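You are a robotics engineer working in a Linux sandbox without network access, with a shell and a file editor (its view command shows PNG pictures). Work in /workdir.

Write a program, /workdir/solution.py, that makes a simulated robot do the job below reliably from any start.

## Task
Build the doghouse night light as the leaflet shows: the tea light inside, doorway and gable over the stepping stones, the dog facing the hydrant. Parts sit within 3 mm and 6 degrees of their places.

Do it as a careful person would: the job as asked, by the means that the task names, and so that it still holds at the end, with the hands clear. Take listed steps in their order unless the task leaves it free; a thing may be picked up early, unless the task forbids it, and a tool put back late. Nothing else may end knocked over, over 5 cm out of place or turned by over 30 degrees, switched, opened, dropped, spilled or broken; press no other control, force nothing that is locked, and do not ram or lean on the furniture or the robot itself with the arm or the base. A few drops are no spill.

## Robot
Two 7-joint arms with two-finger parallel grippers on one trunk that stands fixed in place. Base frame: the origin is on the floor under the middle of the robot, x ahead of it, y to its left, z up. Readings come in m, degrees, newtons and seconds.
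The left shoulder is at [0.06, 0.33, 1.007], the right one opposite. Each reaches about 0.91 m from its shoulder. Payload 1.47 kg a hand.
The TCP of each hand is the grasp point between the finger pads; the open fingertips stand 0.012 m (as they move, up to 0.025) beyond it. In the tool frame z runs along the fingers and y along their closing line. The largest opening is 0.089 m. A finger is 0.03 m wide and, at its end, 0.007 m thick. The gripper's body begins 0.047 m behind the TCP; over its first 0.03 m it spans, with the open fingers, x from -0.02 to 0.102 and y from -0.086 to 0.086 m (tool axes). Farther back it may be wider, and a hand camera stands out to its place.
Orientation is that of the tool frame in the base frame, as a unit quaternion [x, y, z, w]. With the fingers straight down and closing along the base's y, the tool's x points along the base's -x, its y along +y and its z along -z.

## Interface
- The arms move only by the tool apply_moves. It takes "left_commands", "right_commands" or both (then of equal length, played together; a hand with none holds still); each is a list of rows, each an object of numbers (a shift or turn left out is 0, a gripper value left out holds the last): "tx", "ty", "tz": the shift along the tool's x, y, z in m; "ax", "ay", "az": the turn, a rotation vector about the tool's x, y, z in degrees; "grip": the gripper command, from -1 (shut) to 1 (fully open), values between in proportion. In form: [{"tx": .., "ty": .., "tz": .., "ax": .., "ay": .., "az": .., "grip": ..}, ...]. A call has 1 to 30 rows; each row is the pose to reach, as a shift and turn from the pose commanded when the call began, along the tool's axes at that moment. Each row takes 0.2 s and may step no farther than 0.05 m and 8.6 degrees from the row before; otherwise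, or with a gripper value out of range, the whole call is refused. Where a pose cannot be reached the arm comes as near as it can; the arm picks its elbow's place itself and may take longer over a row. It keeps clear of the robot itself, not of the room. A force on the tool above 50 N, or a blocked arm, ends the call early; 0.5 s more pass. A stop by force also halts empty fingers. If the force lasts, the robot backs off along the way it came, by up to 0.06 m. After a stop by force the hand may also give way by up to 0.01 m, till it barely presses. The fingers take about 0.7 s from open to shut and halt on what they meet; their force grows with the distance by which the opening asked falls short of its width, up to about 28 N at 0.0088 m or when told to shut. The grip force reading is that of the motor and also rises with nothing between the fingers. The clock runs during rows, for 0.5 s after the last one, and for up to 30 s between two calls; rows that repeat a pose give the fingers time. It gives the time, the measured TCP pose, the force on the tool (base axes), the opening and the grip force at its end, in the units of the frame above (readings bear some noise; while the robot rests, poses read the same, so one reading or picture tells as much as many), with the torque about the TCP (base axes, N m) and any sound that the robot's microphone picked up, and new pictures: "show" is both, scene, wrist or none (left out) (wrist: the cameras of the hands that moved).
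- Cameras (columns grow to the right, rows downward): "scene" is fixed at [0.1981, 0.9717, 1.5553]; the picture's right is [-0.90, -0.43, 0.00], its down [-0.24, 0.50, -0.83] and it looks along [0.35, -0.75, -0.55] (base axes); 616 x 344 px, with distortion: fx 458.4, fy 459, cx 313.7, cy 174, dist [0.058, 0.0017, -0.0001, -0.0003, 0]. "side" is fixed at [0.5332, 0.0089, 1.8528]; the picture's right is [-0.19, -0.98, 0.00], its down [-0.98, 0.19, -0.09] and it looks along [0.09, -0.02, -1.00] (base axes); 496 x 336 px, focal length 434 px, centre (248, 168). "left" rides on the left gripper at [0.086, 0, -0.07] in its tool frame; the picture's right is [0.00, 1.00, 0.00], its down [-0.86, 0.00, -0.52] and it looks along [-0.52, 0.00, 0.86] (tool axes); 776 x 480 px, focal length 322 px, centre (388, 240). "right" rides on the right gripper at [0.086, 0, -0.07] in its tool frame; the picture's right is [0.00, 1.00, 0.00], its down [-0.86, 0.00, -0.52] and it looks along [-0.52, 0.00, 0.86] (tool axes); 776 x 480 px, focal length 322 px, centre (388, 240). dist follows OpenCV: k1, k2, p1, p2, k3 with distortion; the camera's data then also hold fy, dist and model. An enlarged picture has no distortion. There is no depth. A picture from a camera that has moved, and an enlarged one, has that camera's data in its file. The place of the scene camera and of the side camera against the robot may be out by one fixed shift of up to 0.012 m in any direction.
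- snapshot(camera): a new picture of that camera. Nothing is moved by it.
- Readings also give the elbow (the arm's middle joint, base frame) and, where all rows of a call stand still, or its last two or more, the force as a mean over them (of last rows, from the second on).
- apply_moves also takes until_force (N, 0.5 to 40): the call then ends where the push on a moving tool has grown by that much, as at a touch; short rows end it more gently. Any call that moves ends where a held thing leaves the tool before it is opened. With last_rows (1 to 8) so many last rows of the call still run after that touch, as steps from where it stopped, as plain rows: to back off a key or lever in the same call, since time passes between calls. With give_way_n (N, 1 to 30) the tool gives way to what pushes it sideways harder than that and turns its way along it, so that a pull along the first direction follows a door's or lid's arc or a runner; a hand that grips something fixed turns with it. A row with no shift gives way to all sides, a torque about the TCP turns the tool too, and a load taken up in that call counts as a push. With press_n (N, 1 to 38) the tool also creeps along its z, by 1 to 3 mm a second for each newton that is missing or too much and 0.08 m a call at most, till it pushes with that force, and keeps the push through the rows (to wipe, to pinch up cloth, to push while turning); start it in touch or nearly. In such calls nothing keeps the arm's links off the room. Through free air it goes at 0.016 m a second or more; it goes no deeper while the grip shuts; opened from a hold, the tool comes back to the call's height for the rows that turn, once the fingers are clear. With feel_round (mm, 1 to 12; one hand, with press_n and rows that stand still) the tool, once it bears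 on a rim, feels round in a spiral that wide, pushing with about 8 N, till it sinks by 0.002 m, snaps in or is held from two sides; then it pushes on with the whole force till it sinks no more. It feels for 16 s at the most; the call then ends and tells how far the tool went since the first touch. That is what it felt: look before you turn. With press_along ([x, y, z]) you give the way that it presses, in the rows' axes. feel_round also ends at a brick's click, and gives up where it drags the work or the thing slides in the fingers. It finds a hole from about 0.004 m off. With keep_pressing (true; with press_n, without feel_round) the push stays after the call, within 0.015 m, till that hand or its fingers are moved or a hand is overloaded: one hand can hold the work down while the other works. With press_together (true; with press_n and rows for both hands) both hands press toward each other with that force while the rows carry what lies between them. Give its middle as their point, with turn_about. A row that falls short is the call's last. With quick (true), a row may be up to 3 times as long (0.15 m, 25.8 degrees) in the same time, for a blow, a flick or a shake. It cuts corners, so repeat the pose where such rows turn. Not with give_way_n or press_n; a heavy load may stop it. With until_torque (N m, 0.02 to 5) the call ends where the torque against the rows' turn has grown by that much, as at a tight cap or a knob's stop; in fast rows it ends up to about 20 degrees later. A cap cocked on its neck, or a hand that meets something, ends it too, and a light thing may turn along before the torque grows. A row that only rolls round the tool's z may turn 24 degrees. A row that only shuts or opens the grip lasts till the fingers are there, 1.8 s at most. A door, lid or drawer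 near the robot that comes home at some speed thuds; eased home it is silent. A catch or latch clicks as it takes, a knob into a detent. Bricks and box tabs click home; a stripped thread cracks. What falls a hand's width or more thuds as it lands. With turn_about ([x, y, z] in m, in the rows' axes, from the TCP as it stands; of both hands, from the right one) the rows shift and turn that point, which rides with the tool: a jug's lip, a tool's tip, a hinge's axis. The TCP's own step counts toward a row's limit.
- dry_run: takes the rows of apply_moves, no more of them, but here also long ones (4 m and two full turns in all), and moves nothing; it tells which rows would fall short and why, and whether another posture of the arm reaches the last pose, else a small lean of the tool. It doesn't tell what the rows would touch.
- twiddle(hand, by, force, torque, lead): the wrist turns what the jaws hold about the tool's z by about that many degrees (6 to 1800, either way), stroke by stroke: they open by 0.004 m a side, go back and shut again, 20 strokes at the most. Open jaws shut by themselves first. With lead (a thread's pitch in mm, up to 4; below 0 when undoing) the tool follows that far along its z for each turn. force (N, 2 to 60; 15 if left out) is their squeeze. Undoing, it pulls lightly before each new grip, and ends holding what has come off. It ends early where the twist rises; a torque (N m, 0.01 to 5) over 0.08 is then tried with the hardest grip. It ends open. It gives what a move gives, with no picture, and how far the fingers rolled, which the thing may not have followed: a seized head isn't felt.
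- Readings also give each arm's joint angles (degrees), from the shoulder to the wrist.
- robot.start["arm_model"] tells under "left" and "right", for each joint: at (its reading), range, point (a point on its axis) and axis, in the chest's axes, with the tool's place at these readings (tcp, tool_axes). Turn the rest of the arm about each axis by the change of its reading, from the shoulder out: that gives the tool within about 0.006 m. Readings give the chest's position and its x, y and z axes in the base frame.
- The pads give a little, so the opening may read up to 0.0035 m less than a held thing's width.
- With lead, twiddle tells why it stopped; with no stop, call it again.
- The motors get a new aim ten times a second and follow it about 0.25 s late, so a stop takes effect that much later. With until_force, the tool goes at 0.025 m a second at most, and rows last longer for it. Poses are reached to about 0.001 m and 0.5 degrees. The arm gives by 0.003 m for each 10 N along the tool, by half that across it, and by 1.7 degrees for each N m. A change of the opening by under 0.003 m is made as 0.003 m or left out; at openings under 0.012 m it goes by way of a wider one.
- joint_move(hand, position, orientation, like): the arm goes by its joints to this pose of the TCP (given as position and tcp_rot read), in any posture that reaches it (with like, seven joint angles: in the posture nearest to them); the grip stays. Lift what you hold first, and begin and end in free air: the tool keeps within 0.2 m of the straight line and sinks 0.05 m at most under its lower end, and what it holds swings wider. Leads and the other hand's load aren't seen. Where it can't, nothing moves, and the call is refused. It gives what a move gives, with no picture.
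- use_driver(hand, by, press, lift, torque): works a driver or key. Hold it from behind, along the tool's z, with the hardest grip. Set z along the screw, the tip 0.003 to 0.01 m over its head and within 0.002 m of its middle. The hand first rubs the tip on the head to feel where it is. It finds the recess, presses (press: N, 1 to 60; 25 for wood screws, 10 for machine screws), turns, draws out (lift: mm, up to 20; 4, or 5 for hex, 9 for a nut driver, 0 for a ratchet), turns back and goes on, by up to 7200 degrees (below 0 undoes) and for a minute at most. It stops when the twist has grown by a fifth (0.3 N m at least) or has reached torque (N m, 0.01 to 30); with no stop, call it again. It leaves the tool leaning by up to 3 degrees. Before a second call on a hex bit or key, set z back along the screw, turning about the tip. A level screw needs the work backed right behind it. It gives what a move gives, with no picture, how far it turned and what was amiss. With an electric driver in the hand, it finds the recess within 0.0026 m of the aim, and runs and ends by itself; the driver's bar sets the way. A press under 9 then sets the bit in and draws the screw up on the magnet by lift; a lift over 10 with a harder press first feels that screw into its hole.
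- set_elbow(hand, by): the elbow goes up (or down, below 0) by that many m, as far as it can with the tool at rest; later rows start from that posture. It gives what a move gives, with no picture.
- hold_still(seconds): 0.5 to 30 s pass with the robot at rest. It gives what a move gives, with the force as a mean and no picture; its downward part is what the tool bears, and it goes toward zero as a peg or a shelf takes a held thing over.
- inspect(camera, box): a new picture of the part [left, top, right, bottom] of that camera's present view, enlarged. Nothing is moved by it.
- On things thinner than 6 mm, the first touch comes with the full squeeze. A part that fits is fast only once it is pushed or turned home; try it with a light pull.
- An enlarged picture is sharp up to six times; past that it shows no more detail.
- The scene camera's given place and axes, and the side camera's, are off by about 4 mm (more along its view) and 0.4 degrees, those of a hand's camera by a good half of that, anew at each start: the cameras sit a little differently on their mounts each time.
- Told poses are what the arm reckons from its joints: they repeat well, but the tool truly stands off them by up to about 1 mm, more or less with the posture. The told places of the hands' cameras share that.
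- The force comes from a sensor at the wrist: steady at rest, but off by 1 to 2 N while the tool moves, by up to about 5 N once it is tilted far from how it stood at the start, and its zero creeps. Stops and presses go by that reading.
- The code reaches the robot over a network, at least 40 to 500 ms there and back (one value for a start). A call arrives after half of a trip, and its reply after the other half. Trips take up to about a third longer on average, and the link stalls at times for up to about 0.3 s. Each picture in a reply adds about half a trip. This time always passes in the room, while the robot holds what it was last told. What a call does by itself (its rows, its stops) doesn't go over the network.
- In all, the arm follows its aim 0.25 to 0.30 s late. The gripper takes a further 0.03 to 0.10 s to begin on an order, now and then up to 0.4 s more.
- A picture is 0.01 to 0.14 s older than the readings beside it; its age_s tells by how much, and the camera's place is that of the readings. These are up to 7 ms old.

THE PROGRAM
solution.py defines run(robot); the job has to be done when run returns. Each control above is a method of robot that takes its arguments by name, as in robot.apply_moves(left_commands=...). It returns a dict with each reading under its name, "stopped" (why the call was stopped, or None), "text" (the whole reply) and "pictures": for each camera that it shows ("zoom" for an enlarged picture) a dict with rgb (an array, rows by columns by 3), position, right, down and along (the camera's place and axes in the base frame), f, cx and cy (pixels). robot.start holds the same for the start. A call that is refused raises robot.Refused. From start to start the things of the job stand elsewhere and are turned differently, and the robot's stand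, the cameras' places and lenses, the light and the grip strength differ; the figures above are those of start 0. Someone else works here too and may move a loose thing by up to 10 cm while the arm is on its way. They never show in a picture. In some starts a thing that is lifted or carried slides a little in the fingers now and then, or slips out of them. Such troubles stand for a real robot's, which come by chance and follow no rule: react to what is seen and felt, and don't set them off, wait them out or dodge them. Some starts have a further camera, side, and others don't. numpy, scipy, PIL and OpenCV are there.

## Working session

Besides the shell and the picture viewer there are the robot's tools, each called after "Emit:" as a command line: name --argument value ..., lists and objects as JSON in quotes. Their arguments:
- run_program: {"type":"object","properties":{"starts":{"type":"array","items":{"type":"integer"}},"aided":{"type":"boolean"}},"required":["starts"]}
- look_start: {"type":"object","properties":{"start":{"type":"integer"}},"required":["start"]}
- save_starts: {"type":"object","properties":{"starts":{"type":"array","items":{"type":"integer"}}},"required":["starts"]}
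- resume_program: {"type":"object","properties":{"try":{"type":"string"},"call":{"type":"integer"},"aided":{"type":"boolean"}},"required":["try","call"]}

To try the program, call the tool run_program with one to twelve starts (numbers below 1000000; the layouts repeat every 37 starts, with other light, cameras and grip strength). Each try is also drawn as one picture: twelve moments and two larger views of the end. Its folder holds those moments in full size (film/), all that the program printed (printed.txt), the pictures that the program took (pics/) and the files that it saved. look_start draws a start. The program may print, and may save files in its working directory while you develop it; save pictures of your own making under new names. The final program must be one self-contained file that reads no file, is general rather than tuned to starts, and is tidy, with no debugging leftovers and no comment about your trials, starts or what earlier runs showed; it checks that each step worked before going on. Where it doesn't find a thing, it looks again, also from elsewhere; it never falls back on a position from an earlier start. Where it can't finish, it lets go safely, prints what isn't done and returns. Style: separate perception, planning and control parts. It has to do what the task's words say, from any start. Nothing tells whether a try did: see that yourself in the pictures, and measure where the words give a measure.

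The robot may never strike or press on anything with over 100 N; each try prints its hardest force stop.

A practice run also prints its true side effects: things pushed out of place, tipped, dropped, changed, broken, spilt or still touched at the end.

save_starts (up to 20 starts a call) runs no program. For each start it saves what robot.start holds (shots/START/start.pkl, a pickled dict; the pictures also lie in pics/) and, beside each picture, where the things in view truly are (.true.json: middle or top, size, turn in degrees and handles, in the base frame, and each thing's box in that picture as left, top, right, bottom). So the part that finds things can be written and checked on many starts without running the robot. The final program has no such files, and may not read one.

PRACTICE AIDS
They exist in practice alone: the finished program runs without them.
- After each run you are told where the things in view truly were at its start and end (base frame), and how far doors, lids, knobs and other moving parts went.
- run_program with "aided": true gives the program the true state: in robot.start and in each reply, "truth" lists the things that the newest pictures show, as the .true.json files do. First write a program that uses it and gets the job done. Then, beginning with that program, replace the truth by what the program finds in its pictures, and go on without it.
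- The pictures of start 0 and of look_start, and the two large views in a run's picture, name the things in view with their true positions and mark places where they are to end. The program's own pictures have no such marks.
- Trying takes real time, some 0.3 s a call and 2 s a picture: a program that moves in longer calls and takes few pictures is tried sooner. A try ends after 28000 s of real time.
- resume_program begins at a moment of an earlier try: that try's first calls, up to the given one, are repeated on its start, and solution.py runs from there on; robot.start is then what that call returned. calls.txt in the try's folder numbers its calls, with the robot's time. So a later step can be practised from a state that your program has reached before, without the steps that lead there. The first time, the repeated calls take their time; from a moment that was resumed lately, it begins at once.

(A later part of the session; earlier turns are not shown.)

View /workdir/tmp/o.png

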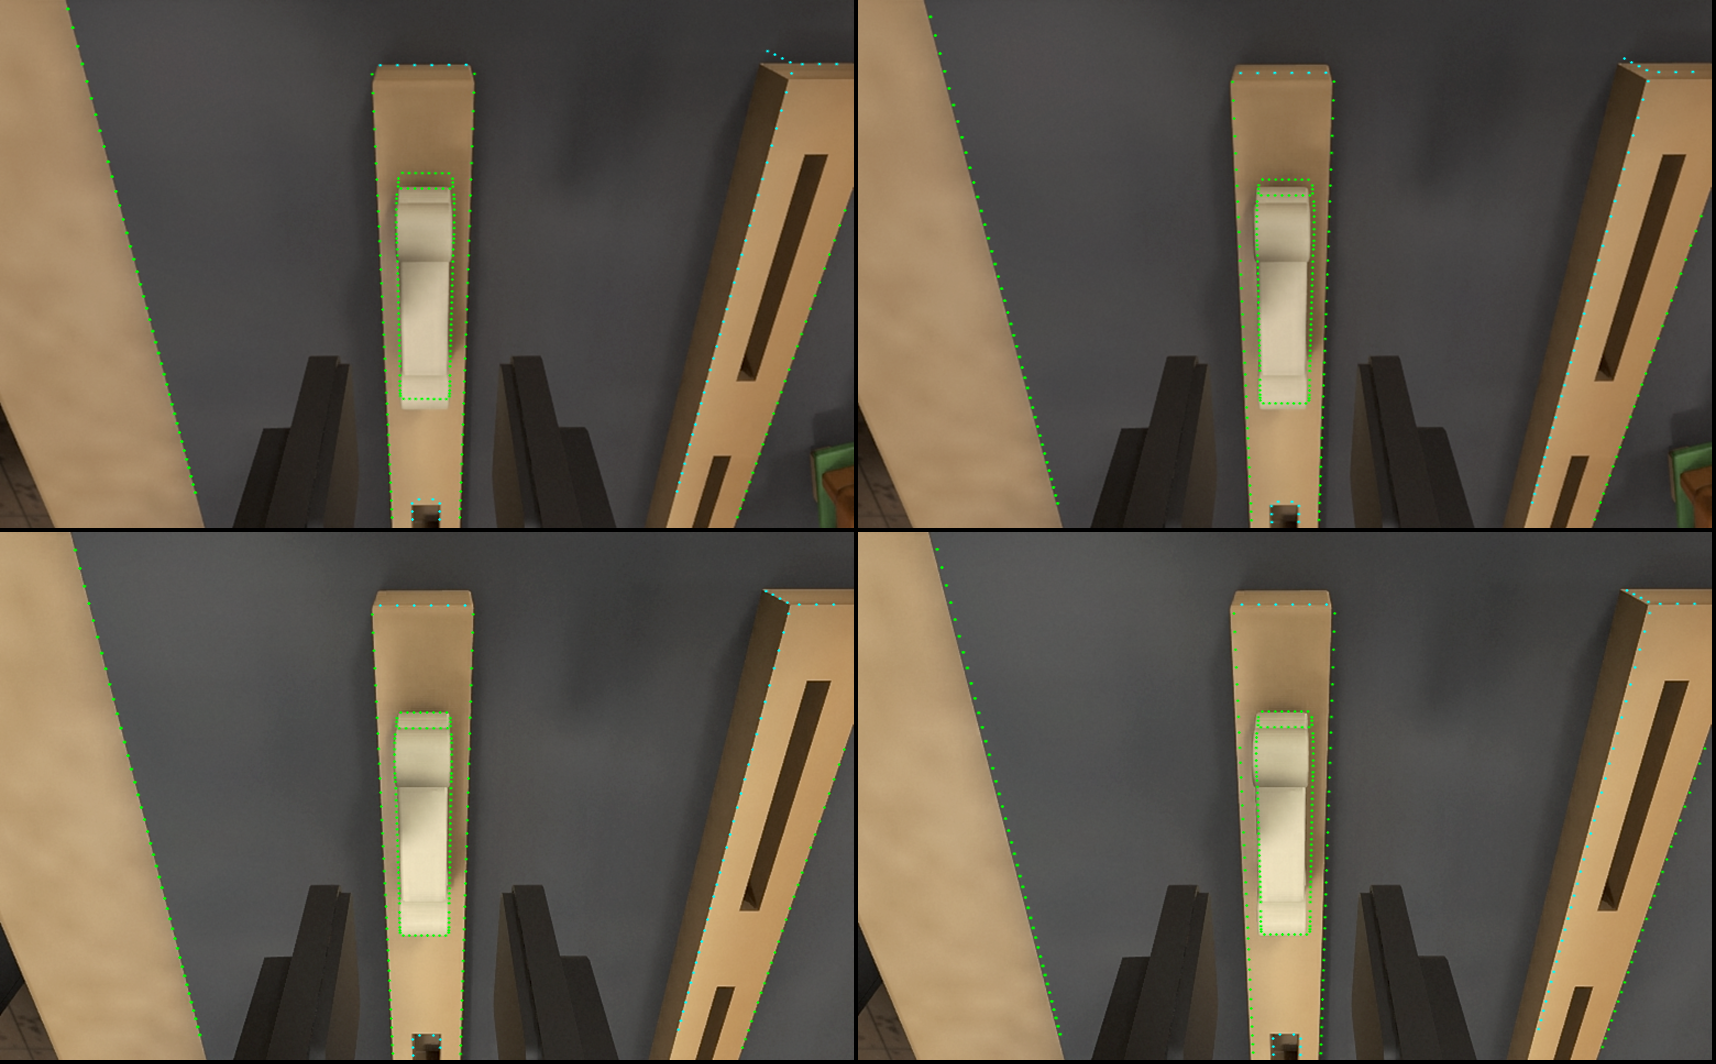

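```bash
cd /workdir && wc -l src/*.py && cat mk.sh && cat src/c_kit.py
```

```text
    94 src/a_geom.py
   177 src/b_shape.py
   223 src/c_kit.py
   204 src/d_fit.py
   350 src/e_find.py
   283 src/e_scene.py
    54 src/explore.py
   131 src/f_robot.py
   168 src/g_motion.py
   314 src/h_plan.py
   248 src/i_arm.py
   375 src/j_build.py
    54 src/kin.py
   101 src/z_dev.py
  2776 total
#!/bin/bash
cd /workdir/src; F="a_geom.py b_shape.py c_kit.py d_fit.py e_find.py e_scene.py f_robot.py g_motion.py h_plan.py i_arm.py j_build.py"
cat $F > ../final.py
if [ "$1" = final ]; then cp ../final.py ../solution.py; else cat ../final.py z_dev.py $2 > ../solution.py; fi
python3 -c "import ast;ast.parse(open('/workdir/solution.py').read())"; wc -l ../solution.py


# ======================================================================
# The kit. Plate and tray have their origin in the middle of the house, level with
# the plate's top; the stepping stones lie toward -x. A part has its origin where
# it is seated, and z up.
# ======================================================================

PITCH = 75.0
HOUSE_HOLES = [(x * PITCH / 2, y * PITCH / 2) for y in (1, -1) for x in (1, -1)]
FENCE_HOLES = [(x * PITCH / 2, -1.5 * PITCH) for x in (1, -1)]
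TREE_HOLE, HYDRANT_HOLE, DOG_SLOT = (0.0, -81.5), (-72.5, -122.5), (-72.5, -62.5)
MAT_TOP, TABLE_TOP, RACK_TOP = -20.0, -31.0, -5.0
PLATE_HEIGHT = 0.771
TRAY_FROM_PLATE = shift(2.5 * MM, -2.5 * MM)
ROUND_PEG = lathe((2.5, -12), (4, -10), (4, 0), corners=14)


def plate_shape():
    rims = [oblong(x, y, 4.87, 4.87) for x, y in HOUSE_HOLES + FENCE_HOLES]
    rims += [oval(0, 0, 19.75, corners=40), oval(*TREE_HOLE, 4.4), oval(*HYDRANT_HOLE, 4.4),
             oblong(*DOG_SLOT, 4.4, 11.35)]
    board, recess = box((-92.4, 59.5), (-142.4, 67.5), (-18.0, 0.0)), lathe((19.75, -1), (19.75, 0), corners=40)
    return Shape([(board, "grass"), (recess, "wood")], [on_top(rim, 0.0) for rim in rims], spacing=2.0)


def table_shape():
    return Shape([(box((-212.0, 600.0), 700.0, (TABLE_TOP - 60, TABLE_TOP)), "table")], spacing=50.0)


def tray_shape():
    height = (MAT_TOP, RACK_TOP)
    racks = [box((x - 11, x + 11), (105.0, 390.0), height) for x in (90, 5, -85)]
    racks += [box((80.0, 110.4), (-465.2, -175.7), height), box((-10.0, 20.0), (-445.0, -335.0), height)]
    rims = [oblong(95, y, 4.9, 4.9) for y in (-395, -445)] + [oval(5, y, 4.4) for y in (-357, -423)]
    board, mat = (box((-165.0, 135.0), (-475.0, 405.0), (low, MAT_TOP)) for low in (TABLE_TOP, MAT_TOP - 0.3))
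    return Shape([(board, "wood"), (mat, "mat")] + [(rack, "wood", 0.3) for rack in racks],
                 [on_top(rim, RACK_TOP) for rim in rims + [oblong(-85, 245, 4.4, 11.4)]], spacing=4.0)


def post_shape(height, colour):
    bars = [box(x, y, (0.0, height)) for x in ((-9, -3), (3, 9)) for y in ((-9, -3), (3, 9))]
    return Shape([(bar, colour, 0.8) for bar in bars]
                 + [(box(4.5, 4.5, (0.0, height)), colour), (peg(4.5, 4.5, 14), "wood")])


def wall_shape():
    outline = [(s * x, z) for s in (1, -1) for x, z in ((30.5, 0), (32.5, 3), (32.5, 62), (30.5, 65))]
    return Shape([(slab(outline, 2.5), "white", 0.6)],
                 [on_side(oval(0, 32.5, 11.2), y) for y in (2.5, -2.5)], spacing=2.0)


def doorway_shape():
    outlines = [[(s * x, z) for x, z in half] for s in (1, -1) for half in (
        ((16, 0), (30.5, 0), (32.5, 3), (32.5, 62), (30.5, 65), (16, 65)),
        ((16, 30), (14.8, 36.1), (16, 65), (14.8, 65)), ((14.8, 36.1), (11.3, 41.3), (11.3, 65), (14.8, 65)),
        ((11.3, 41.3), (6.1, 44.8), (6.1, 65), (11.3, 65)), ((6.1, 44.8), (0, 46), (0, 65), (6.1, 65)))]
    return Shape([(slab(outline, 2.5), "blue", 0.6) for outline in outlines], spacing=2.0)


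def fence_shape():
    pickets = [slab([(x - 5, 0), (x + 5, 0), (x + 5, 29.5), (x, 34.3), (x - 5, 29.5)], 2.5)
               for x in np.linspace(-27.5, 27.5, 5)]
    rails = [box(30, 1.5, z) for z in ((5, 10), (20, 25))]
    return Shape([(p, "white", 0.6) for p in pickets] + [(r, "white") for r in rails], spacing=2.0)


def roof_shape():
    slopes = [slab([(s * 54.2, 0), (s * 49.6, 0), (s * 8, 31.3), (s * 8, 35.1)], 51) for s in (1, -1)]
    gable = slab([(-47, 0), (47, 0), (8, 31.5), (-8, 31.5)], 46.8)
    plug = [peg(33.5, 27.4, 7), peg(27.4, 33.5, 7)]
    return Shape([(p, "red", 0.3) for p in slopes + [box(8, 52, (31.5, 53))]]
                 + [(gable, "white")] + [(p, "wood") for p in plug],
                 [on_top(oblong(0, 0, 4.4, 4.4), 53)], spacing=3.0)


def bone_shape():
    knobs = [slab(oval(x, z, 6.5, corners=14), 6) for x in (-21, 21) for z in (4.5, 13.5)]
    return Shape([(p, "cream", 0.5) for p in knobs + [box(21, 6, (0, 18))]] + [(peg(4, 4, 12), "wood")])


def tea_light_shape():
    return Shape([(lathe((19, 0), (19, 18), corners=32), "white", 1.2),
                  (lathe((2.5, 18), (4.2, 26), (3, 31), (0.7, 38), corners=12), "flame")])


def hydrant_shape():
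    nozzles = [carry(turn(Z, a) @ turn(Y, 90), lathe((3.5, 0), (3.5, length), corners=10)) + (0, 0, 17)
               for a, length in ((90, 10), (180, 10.5), (270, 10))]
    body = [lathe((9.6, 0), (9.6, 3)), lathe((8, 3), (8, 25)),
            lathe((9.6, 25), (8.8, 28), (6, 33)), lathe((2, 33), (2, 36.5), corners=10)]
    return Shape([(p, "yellow") for p in body + nozzles] + [(ROUND_PEG, "wood")], spacing=1.2)


def tree_shape():
    crown = lathe((12, 22), (17, 28), (17, 46), (12, 60), (3, 71.5))
    return Shape([(crown, "leaf"), (lathe((7, 0), (5.5, 22), corners=14), "bark"), (ROUND_PEG, "wood")])


def dog_shape():
    trunk = [(-19.6, 13.5), (-17.6, 11.5), (16, 11.5), (18.5, 14.5), (18.5, 22), (16, 24.8), (-17.2, 24.8), (-19.6, 22.5)]
    head = [(11.3, 23.5), (18, 21.7), (32, 27.3), (32, 30.3), (20, 37.3), (13.2, 36.8), (11.3, 35.3)]
    tail = [(-20, 21.3), (-16, 23.8), (-24, 34), (-26.6, 32.6)]
    ear = [(10.8, 25), (13.5, 22.6), (16.6, 25.5), (16.6, 35.8), (11.4, 35.8)]
    fur = [slab(head, 6.2), slab(tail, 2.5), box((-19.2, -13), 6.2, (3, 12.5)), box((9.6, 16), 6.2, (3, 12.5))]
    return Shape([(slab(trunk, 6.8), "fur", 2.2)] + [(p, "fur", 0.8) for p in fur]
                 + [(slab(ear, 7), "bark", 0.4), (box((30.5, 33), 3.2, (27, 31)), "bark", 0.5),
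                    (box(22.9, 7, (0, 3.3)), "leaf", 0.6), (peg(11, 4, 12), "wood")])


def leaflet_shape():
    sheet = carry(turn(Y, 30), box((0, 3), 210, (0, 298))) + (0, 0, 4)
    return Shape([(sheet, "white"), (box((0, 190), 210, (0, 3)), "white")], spacing=8.0)


@dataclass(eq=False)
class Site:
    """Where jaws get a hold: their closing axis, their width (mm) and the patch (a flat box) that they press."""
    axis: np.ndarray
    width: float
    patch: np.ndarray
    flaw: float = 0.0


@dataclass(eq=False)
class Kind:
    """folds: in how many turns about z the part is the same. twirls: turns in which it only looks alike.

    ups: the directions that may point up when the part is laid down on the mat.
    """
    name: str
    shape: Shape
    folds: int
    sites: list
    twirls: tuple = ()
    ups: tuple = (Y, -Y)
    reversible: bool = False

    def symmetries(self):
        turns = [turn(Z, 360 * k / self.folds) for k in range(self.folds)]
        return turns + [T @ self.shape.upside_down for T in turns if self.reversible]


def sites_round(width, heights, flaw=0.0):
    return [Site(direction(a, 0), width, carry(turn(Z, a), box(0, 1, heights)), flaw) for a in range(0, 180, 30)]


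def site_upright(low, high, x, y, flaw):
    """A hold on a part's top and bottom."""
    return Site(Z, high - low, box(x, y, ((low + high) / 2,) * 2), flaw)


def post_kind(name, height, colour):
    sites = [Site(X, 18, box(0, 9, (0, height))), Site(Y, 18, box(9, 0, (0, height))),
             site_upright(-14, height, 3, 3, 4)]
    return Kind(name, post_shape(height, colour), 4, sites, twirls=(0, 30, 60), ups=ANY_SIDE)


ROUND = 12
ANY_SIDE = (X, -X, Y, -Y)
TEA_LIGHT = Kind("tea light", tea_light_shape(), ROUND, sites_round(38, (1, 17)), ups=(Z, Y, -Y, X, -X))
HOUSE_POST = post_kind("house post", 66, "bark")
FENCE_POST = post_kind("fence post", 36, "wood")
WALL = Kind("window wall", wall_shape(), 2, reversible=True, sites=[
    Site(Y, 5, box(32, 0, (0, 65))), Site(X, 65, box(0, 2.5, (3, 62)), 3), site_upright(0, 65, 30, 2.5, 3)])
DOORWAY = Kind("doorway wall", doorway_shape(), 2, [
    Site(Y, 5, box(32, 0, (46, 65))), Site(X, 65, box(0, 2.5, (3, 62)), 3),
    *[Site(Y, 5, box(leg, 0, (0, 46)), 1) for leg in ((-32, -16), (16, 32))],
    *[site_upright(0, 65, leg, 2.5, 4) for leg in ((-30, -16), (16, 30))]])
FENCE = Kind("picket fence", fence_shape(), 2, [
    Site(Y, 5, box(32, 0, (0, 31))), Site(X, 65, box(0, 2.5, (0, 29)), 3), site_upright(0, 34.3, 20, 2.5, 4)])
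ROOF = Kind("roof", roof_shape(), 2, ups=(Z, Y, -Y), sites=[
    Site(X, 16, box(0, 52, (35, 53))), Site(X, 67, box(0, 27, (-5.5, 0)), 3), Site(Y, 67, box(27, 0, (-5.5, 0)), 3)])
BONE = Kind("bone sign", bone_shape(), 2, [
    Site(Y, 12, box(26, 0, (0, 18))), Site(X, 55, box(0, 5.5, (4, 14)), 3), site_upright(-12, 18, 3, 3, 5),
    *[site_upright(-2, 20, knob, 5.5, 4) for knob in ((-22, -20), (20, 22))]])
TREE = Kind("tree", tree_shape(), ROUND, sites_round(34, (28, 46)), ups=ANY_SIDE)
HYDRANT = Kind("hydrant", hydrant_shape(), 1, twirls=tuple(range(0, 360, 30)), ups=ANY_SIDE, sites=[
    Site(Y, 20, box(3, 0, (14, 26))), Site(X, 20, box(0, 3, (14, 26)), 1), *sites_round(21, (14, 26), 3),
    site_upright(-12, 36.5, 1.5, 1.5, 5)])
DOG = Kind("dog", dog_shape(), 1, [
    Site(Y, 14, box((-18, 17), 0, (12, 25))), Site(X, 59.6, box((3.1, 3.3), 2.5, (27, 33)), 5),
    Site(X, 45.8, box(0, 6.5, (0, 3.3)), 6), site_upright(-12, 24.8, (-10, 6), 3, 4)])


def at(x, y, z=0.0, yaw=0.0):
    """A pose from millimetres and degrees."""
    return shift(x * MM, y * MM, z * MM) @ turn(Z, yaw)


# The leaflet's steps: the kind of part, its pose on the plate, and how far (mm) it slides in.
HALF = PITCH / 2
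STEPS = [
    (TEA_LIGHT, at(0, 0, -4), 4),
    *[(HOUSE_POST, at(x, y), 14) for x, y in HOUSE_HOLES],
    (WALL, at(HALF, 0, yaw=90), 66), (WALL, at(0, HALF), 66), (WALL, at(0, -HALF), 66),
    (DOORWAY, at(-HALF, 0, yaw=90), 66),
    *[(FENCE_POST, at(x, y), 14) for x, y in FENCE_HOLES],
    (FENCE, at(HALF, -PITCH, yaw=90), 66), (FENCE, at(-HALF, -PITCH, yaw=90), 66), (FENCE, at(0, -3 * HALF), 36),
    (ROOF, at(0, 0, 66, yaw=90), 7),
    (BONE, at(0, 0, 119, yaw=90), 12),
    (TREE, at(*TREE_HOLE), 12), (DOG, at(*DOG_SLOT, yaw=-90), 12), (HYDRANT, at(*HYDRANT_HOLE), 12),
]

# The kinds that have to be in place, as far as the leaflet puts them first, before a kind can go on.
NEEDS = {WALL: (HOUSE_POST,), DOORWAY: (HOUSE_POST,), FENCE: (HOUSE_POST, FENCE_POST),
         ROOF: (TEA_LIGHT, HOUSE_POST, WALL, DOORWAY, FENCE), BONE: (ROOF,)}

# The parts that come standing in the tray's racks; and, in the form of the steps, all seats in the racks.
POST_HOLES = [at(95, y, RACK_TOP + 2) for y in range(-195, -446, -50)]
PANEL_SLOTS = [at(x, y, -18.3, 90) for x in (90, 5) for y in (150, 245, 340)] + [at(-85, 150, -18.3, 90)]
BONE_HOLE = at(-85, 340, RACK_TOP + 2, 90)
RACKED = [*[(HOUSE_POST, T) for T in POST_HOLES[:4]], *zip([WALL] * 3 + [DOORWAY] + [FENCE] * 3, PANEL_SLOTS),
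          (BONE, BONE_HOLE)]
RACK_SEATS = [
    *[(kind, T, 12) for kind in (HOUSE_POST, FENCE_POST) for T in POST_HOLES],
    *[(kind, T, 13.3) for kind in (WALL, DOORWAY, FENCE) for T in PANEL_SLOTS],
    (BONE, BONE_HOLE, 10),
    *[(DOG, at(-85, 245, RACK_TOP, yaw), 12) for yaw in (90, -90)],
    *[(kind, at(5, y, RACK_TOP, yaw), 12) for y in (-357, -423)
      for kind, yaw in ((TREE, 0), (HYDRANT, 0), (HYDRANT, 120), (HYDRANT, 240))],
]
```

```bash
cd /workdir && cat src/a_geom.py src/b_shape.py
```

```text
import collections
import contextlib
import functools
import itertools
from dataclasses import dataclass, field

import cv2
import numpy as np
from scipy.spatial import ConvexHull
from scipy.spatial.transform import Rotation

MM = 1e-3
X, Y, Z = np.eye(3)


# ======================================================================
# Geometry
# ======================================================================

def unit(v):
    v = np.asarray(v, float)
    return v / np.maximum(np.linalg.norm(v, axis=-1, keepdims=True), 1e-12)


def pose(position=(0, 0, 0), rotation=None):
    T = np.eye(4)
    T[:3, 3] = position
    if rotation is not None:
        T[:3, :3] = rotation
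    return T


def turn(axis, degrees):
    return pose(rotation=Rotation.from_rotvec(unit(axis) * degrees, degrees=True).as_matrix())


def shift(x=0.0, y=0.0, z=0.0):
    return pose((x, y, z))


def moved(T, offset):
    """T, displaced by an offset given in the outer frame."""
    return pose(offset) @ T


def inverse(T):
    return pose(-T[:3, :3].T @ T[:3, 3], T[:3, :3].T)


def carry(T, points):
    return points @ T[:3, :3].T + T[:3, 3]


def rotvec(R):
    return Rotation.from_matrix(R).as_rotvec()


def nudge(T, twist):
    """T, shifted by twist[:3] and turned by twist[3:], both in its own axes."""
    return T @ pose(twist[:3], Rotation.from_rotvec(twist[3:]).as_matrix())


def twist_between(A, B):
    """The twist that nudges A into B."""
    D = inverse(A) @ B
    return np.r_[D[:3, 3], rotvec(D[:3, :3])]


def gap(A, B):
    """Distance (m) and angle (degrees) between two poses."""
    twist = twist_between(A, B)
    return np.linalg.norm(twist[:3]), np.degrees(np.linalg.norm(twist[3:]))


def angle_between(a, b):
    return np.degrees(np.arccos(np.clip(unit(a) @ unit(b), -1, 1)))


def align(a, b):
    """The smallest rotation that takes direction a to direction b."""
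    axis = np.cross(a, b)
    if np.linalg.norm(axis) < 1e-9:
        axis = np.cross(a, X if abs(unit(a)[0]) < 0.9 else Y)
    return turn(axis, angle_between(a, b))


def heading(v):
    return np.degrees(np.arctan2(v[1], v[0]))


def direction(azimuth, elevation):
    """The direction of a look toward an azimuth, so many degrees below the horizon."""
    a, e = np.radians([azimuth, elevation])
    return np.array([np.cos(a) * np.cos(e), np.sin(a) * np.cos(e), -np.sin(e)])


# ======================================================================
# Shapes: unions of convex pieces, written down in millimetres
# ======================================================================

def box(x, y, z):
    """Corners of a box; each side is a (low, high) pair, or a half width."""
    sides = [side if isinstance(side, tuple) else (-side, side) for side in (x, y, z)]
    return np.array(list(itertools.product(*sides)), float)


def slab(outline, half):
    """An outline in x and z, drawn out along y."""
    sides = half if isinstance(half, tuple) else (-half, half)
    return np.array([(x, y, z) for x, z in outline for y in sides], float)


def oval(x, y, rx, ry=None, corners=24):
    a = np.linspace(0, 2 * np.pi, corners, endpoint=False)
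    return np.column_stack([x + rx * np.cos(a), y + (ry or rx) * np.sin(a)])


def oblong(x, y, hx, hy):
    return np.array([(x - hx, y - hy), (x + hx, y - hy), (x + hx, y + hy), (x - hx, y + hy)])


def lathe(*profile, corners=20):
    """A body of revolution about z, from (radius, height) pairs."""
    return np.array([(x, y, z) for r, z in profile for x, y in oval(0, 0, r, corners=corners)])


def peg(hx, hy, length, top=0.0, chamfer=1.5):
    return np.vstack([box(hx, hy, (chamfer - length, top)),
                      box(hx - chamfer, hy - chamfer, (-length, top))])


def on_top(outline, z):
    """A closed line on a level face."""
    return np.array([(x, y, z) for x, y in outline], float), Z


def on_side(outline, y):
    """A closed line on a face that looks along y."""
    return np.array([(x, y, z) for x, z in outline], float), np.sign(y) * Y


def cut_line(a, b, spacing):
    """Evenly spread points on a line, and the length that each stands for."""
    length = np.linalg.norm(b - a)
    n = max(1, round(length / spacing))
    return a + np.outer((np.arange(n) + 0.5) / n, b - a), length / n


class Shape:
    """Holds the faces of its pieces, and sample points on its edges and its skin.

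    A piece is (corners, colour) or (corners, colour, radius of its rounded edges).
    Marks are lines on flat faces: the rims of holes.
    """

    def __init__(self, pieces, marks=(), spacing=1.5):
        hulls = [ConvexHull(piece[0] * MM) for piece in pieces]
        faces = [np.unique(h.equations.round(6) + 0.0, axis=0) for h in hulls]
        self.planes = np.vstack(faces)
        self.first_plane = np.cumsum([0] + [len(f) for f in faces[:-1]])
        self.corners = np.vstack([h.points[h.vertices] for h in hulls])
        self.piece_corners = [h.points[h.vertices] for h in hulls]
        self.colours = [piece[1] for piece in pieces]
        self.low, self.high = self.corners.min(0), self.corners.max(0)
        self.middle = (self.low + self.high) / 2
        self.radius = np.linalg.norm(self.corners - self.middle, axis=1).max()
        self._sample_edges(pieces, hulls, marks, spacing * MM)
        self._sample_skin(hulls, 2 * spacing * MM)
        probes = np.vstack([self.corners, self.edge_point[~self.edge_is_mark]])
        self.probes = probes[np.sort(np.unique((probes / (2 * MM)).round(), axis=0, return_index=True)[1])]

    @property
    def upside_down(self):
        """The half turn about x through the shape's middle."""
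        return shift(*self.middle) @ turn(X, 180) @ shift(*-self.middle)

    def piece_distances(self, points):
        """How far each point is outside each piece (a lower bound; negative inside)."""
        heights = points @ self.planes[:, :3].T + self.planes[:, 3]
        return np.maximum.reduceat(heights, self.first_plane, axis=1)

    def distance(self, points):
        return self.piece_distances(points).min(1)

    def hides(self, eye, points):
        """Which points cannot be seen from the eye."""
        at_eye = self.planes[:, :3] @ eye + self.planes[:, 3]
        rise = (points - eye) @ self.planes[:, :3].T
        crossing = -at_eye / np.where(rise == 0, 1e-12, rise)
        enter = np.maximum.reduceat(np.where(rise < 0, crossing, 0), self.first_plane, axis=1)
        leave = np.minimum.reduceat(np.where(rise >= 0, crossing, 1), self.first_plane, axis=1)
        return (enter < np.minimum(leave, 1)).any(1)

    def _sample_edges(self, pieces, hulls, marks, spacing):
        rows = []
        for index, (piece, hull) in enumerate(zip(pieces, hulls)):
            rounding = piece[2] * MM if len(piece) > 2 else 0.0
            for i, neighbours in enumerate(hull.neighbors):
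                for k, j in enumerate(neighbours):
                    n1, n2 = hull.equations[i, :3], hull.equations[j, :3]
                    if j > i and n1 @ n2 < 0.9999:
                        a, b = hull.points[np.delete(hull.simplices[i], k)]
                        points, length = cut_line(a, b, spacing)
                        rows += [np.r_[p, unit(b - a), n1, n2, length, rounding, index] for p in points]
        for line, normal in marks:
            for a, b in zip(line * MM, np.roll(line, 1, axis=0) * MM):
                points, length = cut_line(a, b, spacing)
                rows += [np.r_[p, unit(b - a), normal, normal, length, 0, -1] for p in points]
        rows = np.array(rows)
        owner = rows[:, 14].astype(int)
        depth = self.piece_distances(rows[:, :3])
        alike = np.array(self.colours)[owner, None] == np.array(self.colours)
        buried = depth < np.where(alike, 0.05 * MM, -0.05 * MM)
        buried[np.arange(len(rows)), owner] = False
        on_skin = np.abs(depth.min(1)) < 0.1 * MM
        rows = rows[np.where(owner < 0, on_skin, ~buried.any(1))]
        self.edge_point, self.edge_along = rows[:, 0:3], rows[:, 3:6]
        self.edge_n1, self.edge_n2 = rows[:, 6:9], rows[:, 9:12]
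        self.edge_length, self.edge_rounding = rows[:, 12], rows[:, 13]
        self.edge_is_mark = rows[:, 14] < 0
        self.edge_is_sharp = self.edge_is_mark | (np.sum(self.edge_n1 * self.edge_n2, 1) < 0.72)

    def _sample_skin(self, hulls, spacing):
        rng = np.random.default_rng(0)
        points, normals, owners = [], [], []
        for index, hull in enumerate(hulls):
            triangles = hull.points[hull.simplices]
            area = np.linalg.norm(np.cross(*(triangles[:, 1:] - triangles[:, :1]).swapaxes(0, 1)), axis=1)
            n = int(hull.area / spacing ** 2) + 1
            chosen = np.searchsorted(np.cumsum(area) / area.sum(), (np.arange(n) + 0.5) / n)
            points.append(np.einsum("nk,nkj->nj", rng.dirichlet((1, 1, 1), n), triangles[chosen]))
            normals.append(hull.equations[chosen, :3])
            owners.append(np.full(n, index))
        points, normals, owners = map(np.concatenate, (points, normals, owners))
        bare = self.distance(points + 0.1 * MM * normals) > 0
        self.skin_point, self.skin_normal = points[bare], normals[bare]
        self.skin_colour = np.array(self.colours)[owners[bare]]


@dataclass(eq=False)
class Body:
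    """A shape at a pose in the robot's base frame."""
    shape: Shape
    T: np.ndarray

    @property
    def middle(self):
        return carry(self.T, self.shape.middle)

    @property
    def bottom(self):
        return (self.shape.corners @ self.T[2, :3]).min() + self.T[2, 3]

    def distance(self, points):
        return self.shape.distance(carry(inverse(self.T), points))

    def touches(self, points, margin):
        """Which points come within margin of the body."""
        local = carry(inverse(self.T), points)
        close = np.all((local > self.shape.low - margin) & (local < self.shape.high + margin), -1)
        close[close] = self.shape.distance(local[close]) < margin
        return close

    def hides(self, eye, points):
        hidden = np.zeros(len(points), bool)
        rays, offset = unit(points - eye), self.middle - eye
        near = np.flatnonzero(offset @ offset - (rays @ offset) ** 2 < self.shape.radius ** 2)
        if len(near):
            back = inverse(self.T)
            hidden[near] = self.shape.hides(carry(back, eye), carry(back, points[near]))
        return hidden
```

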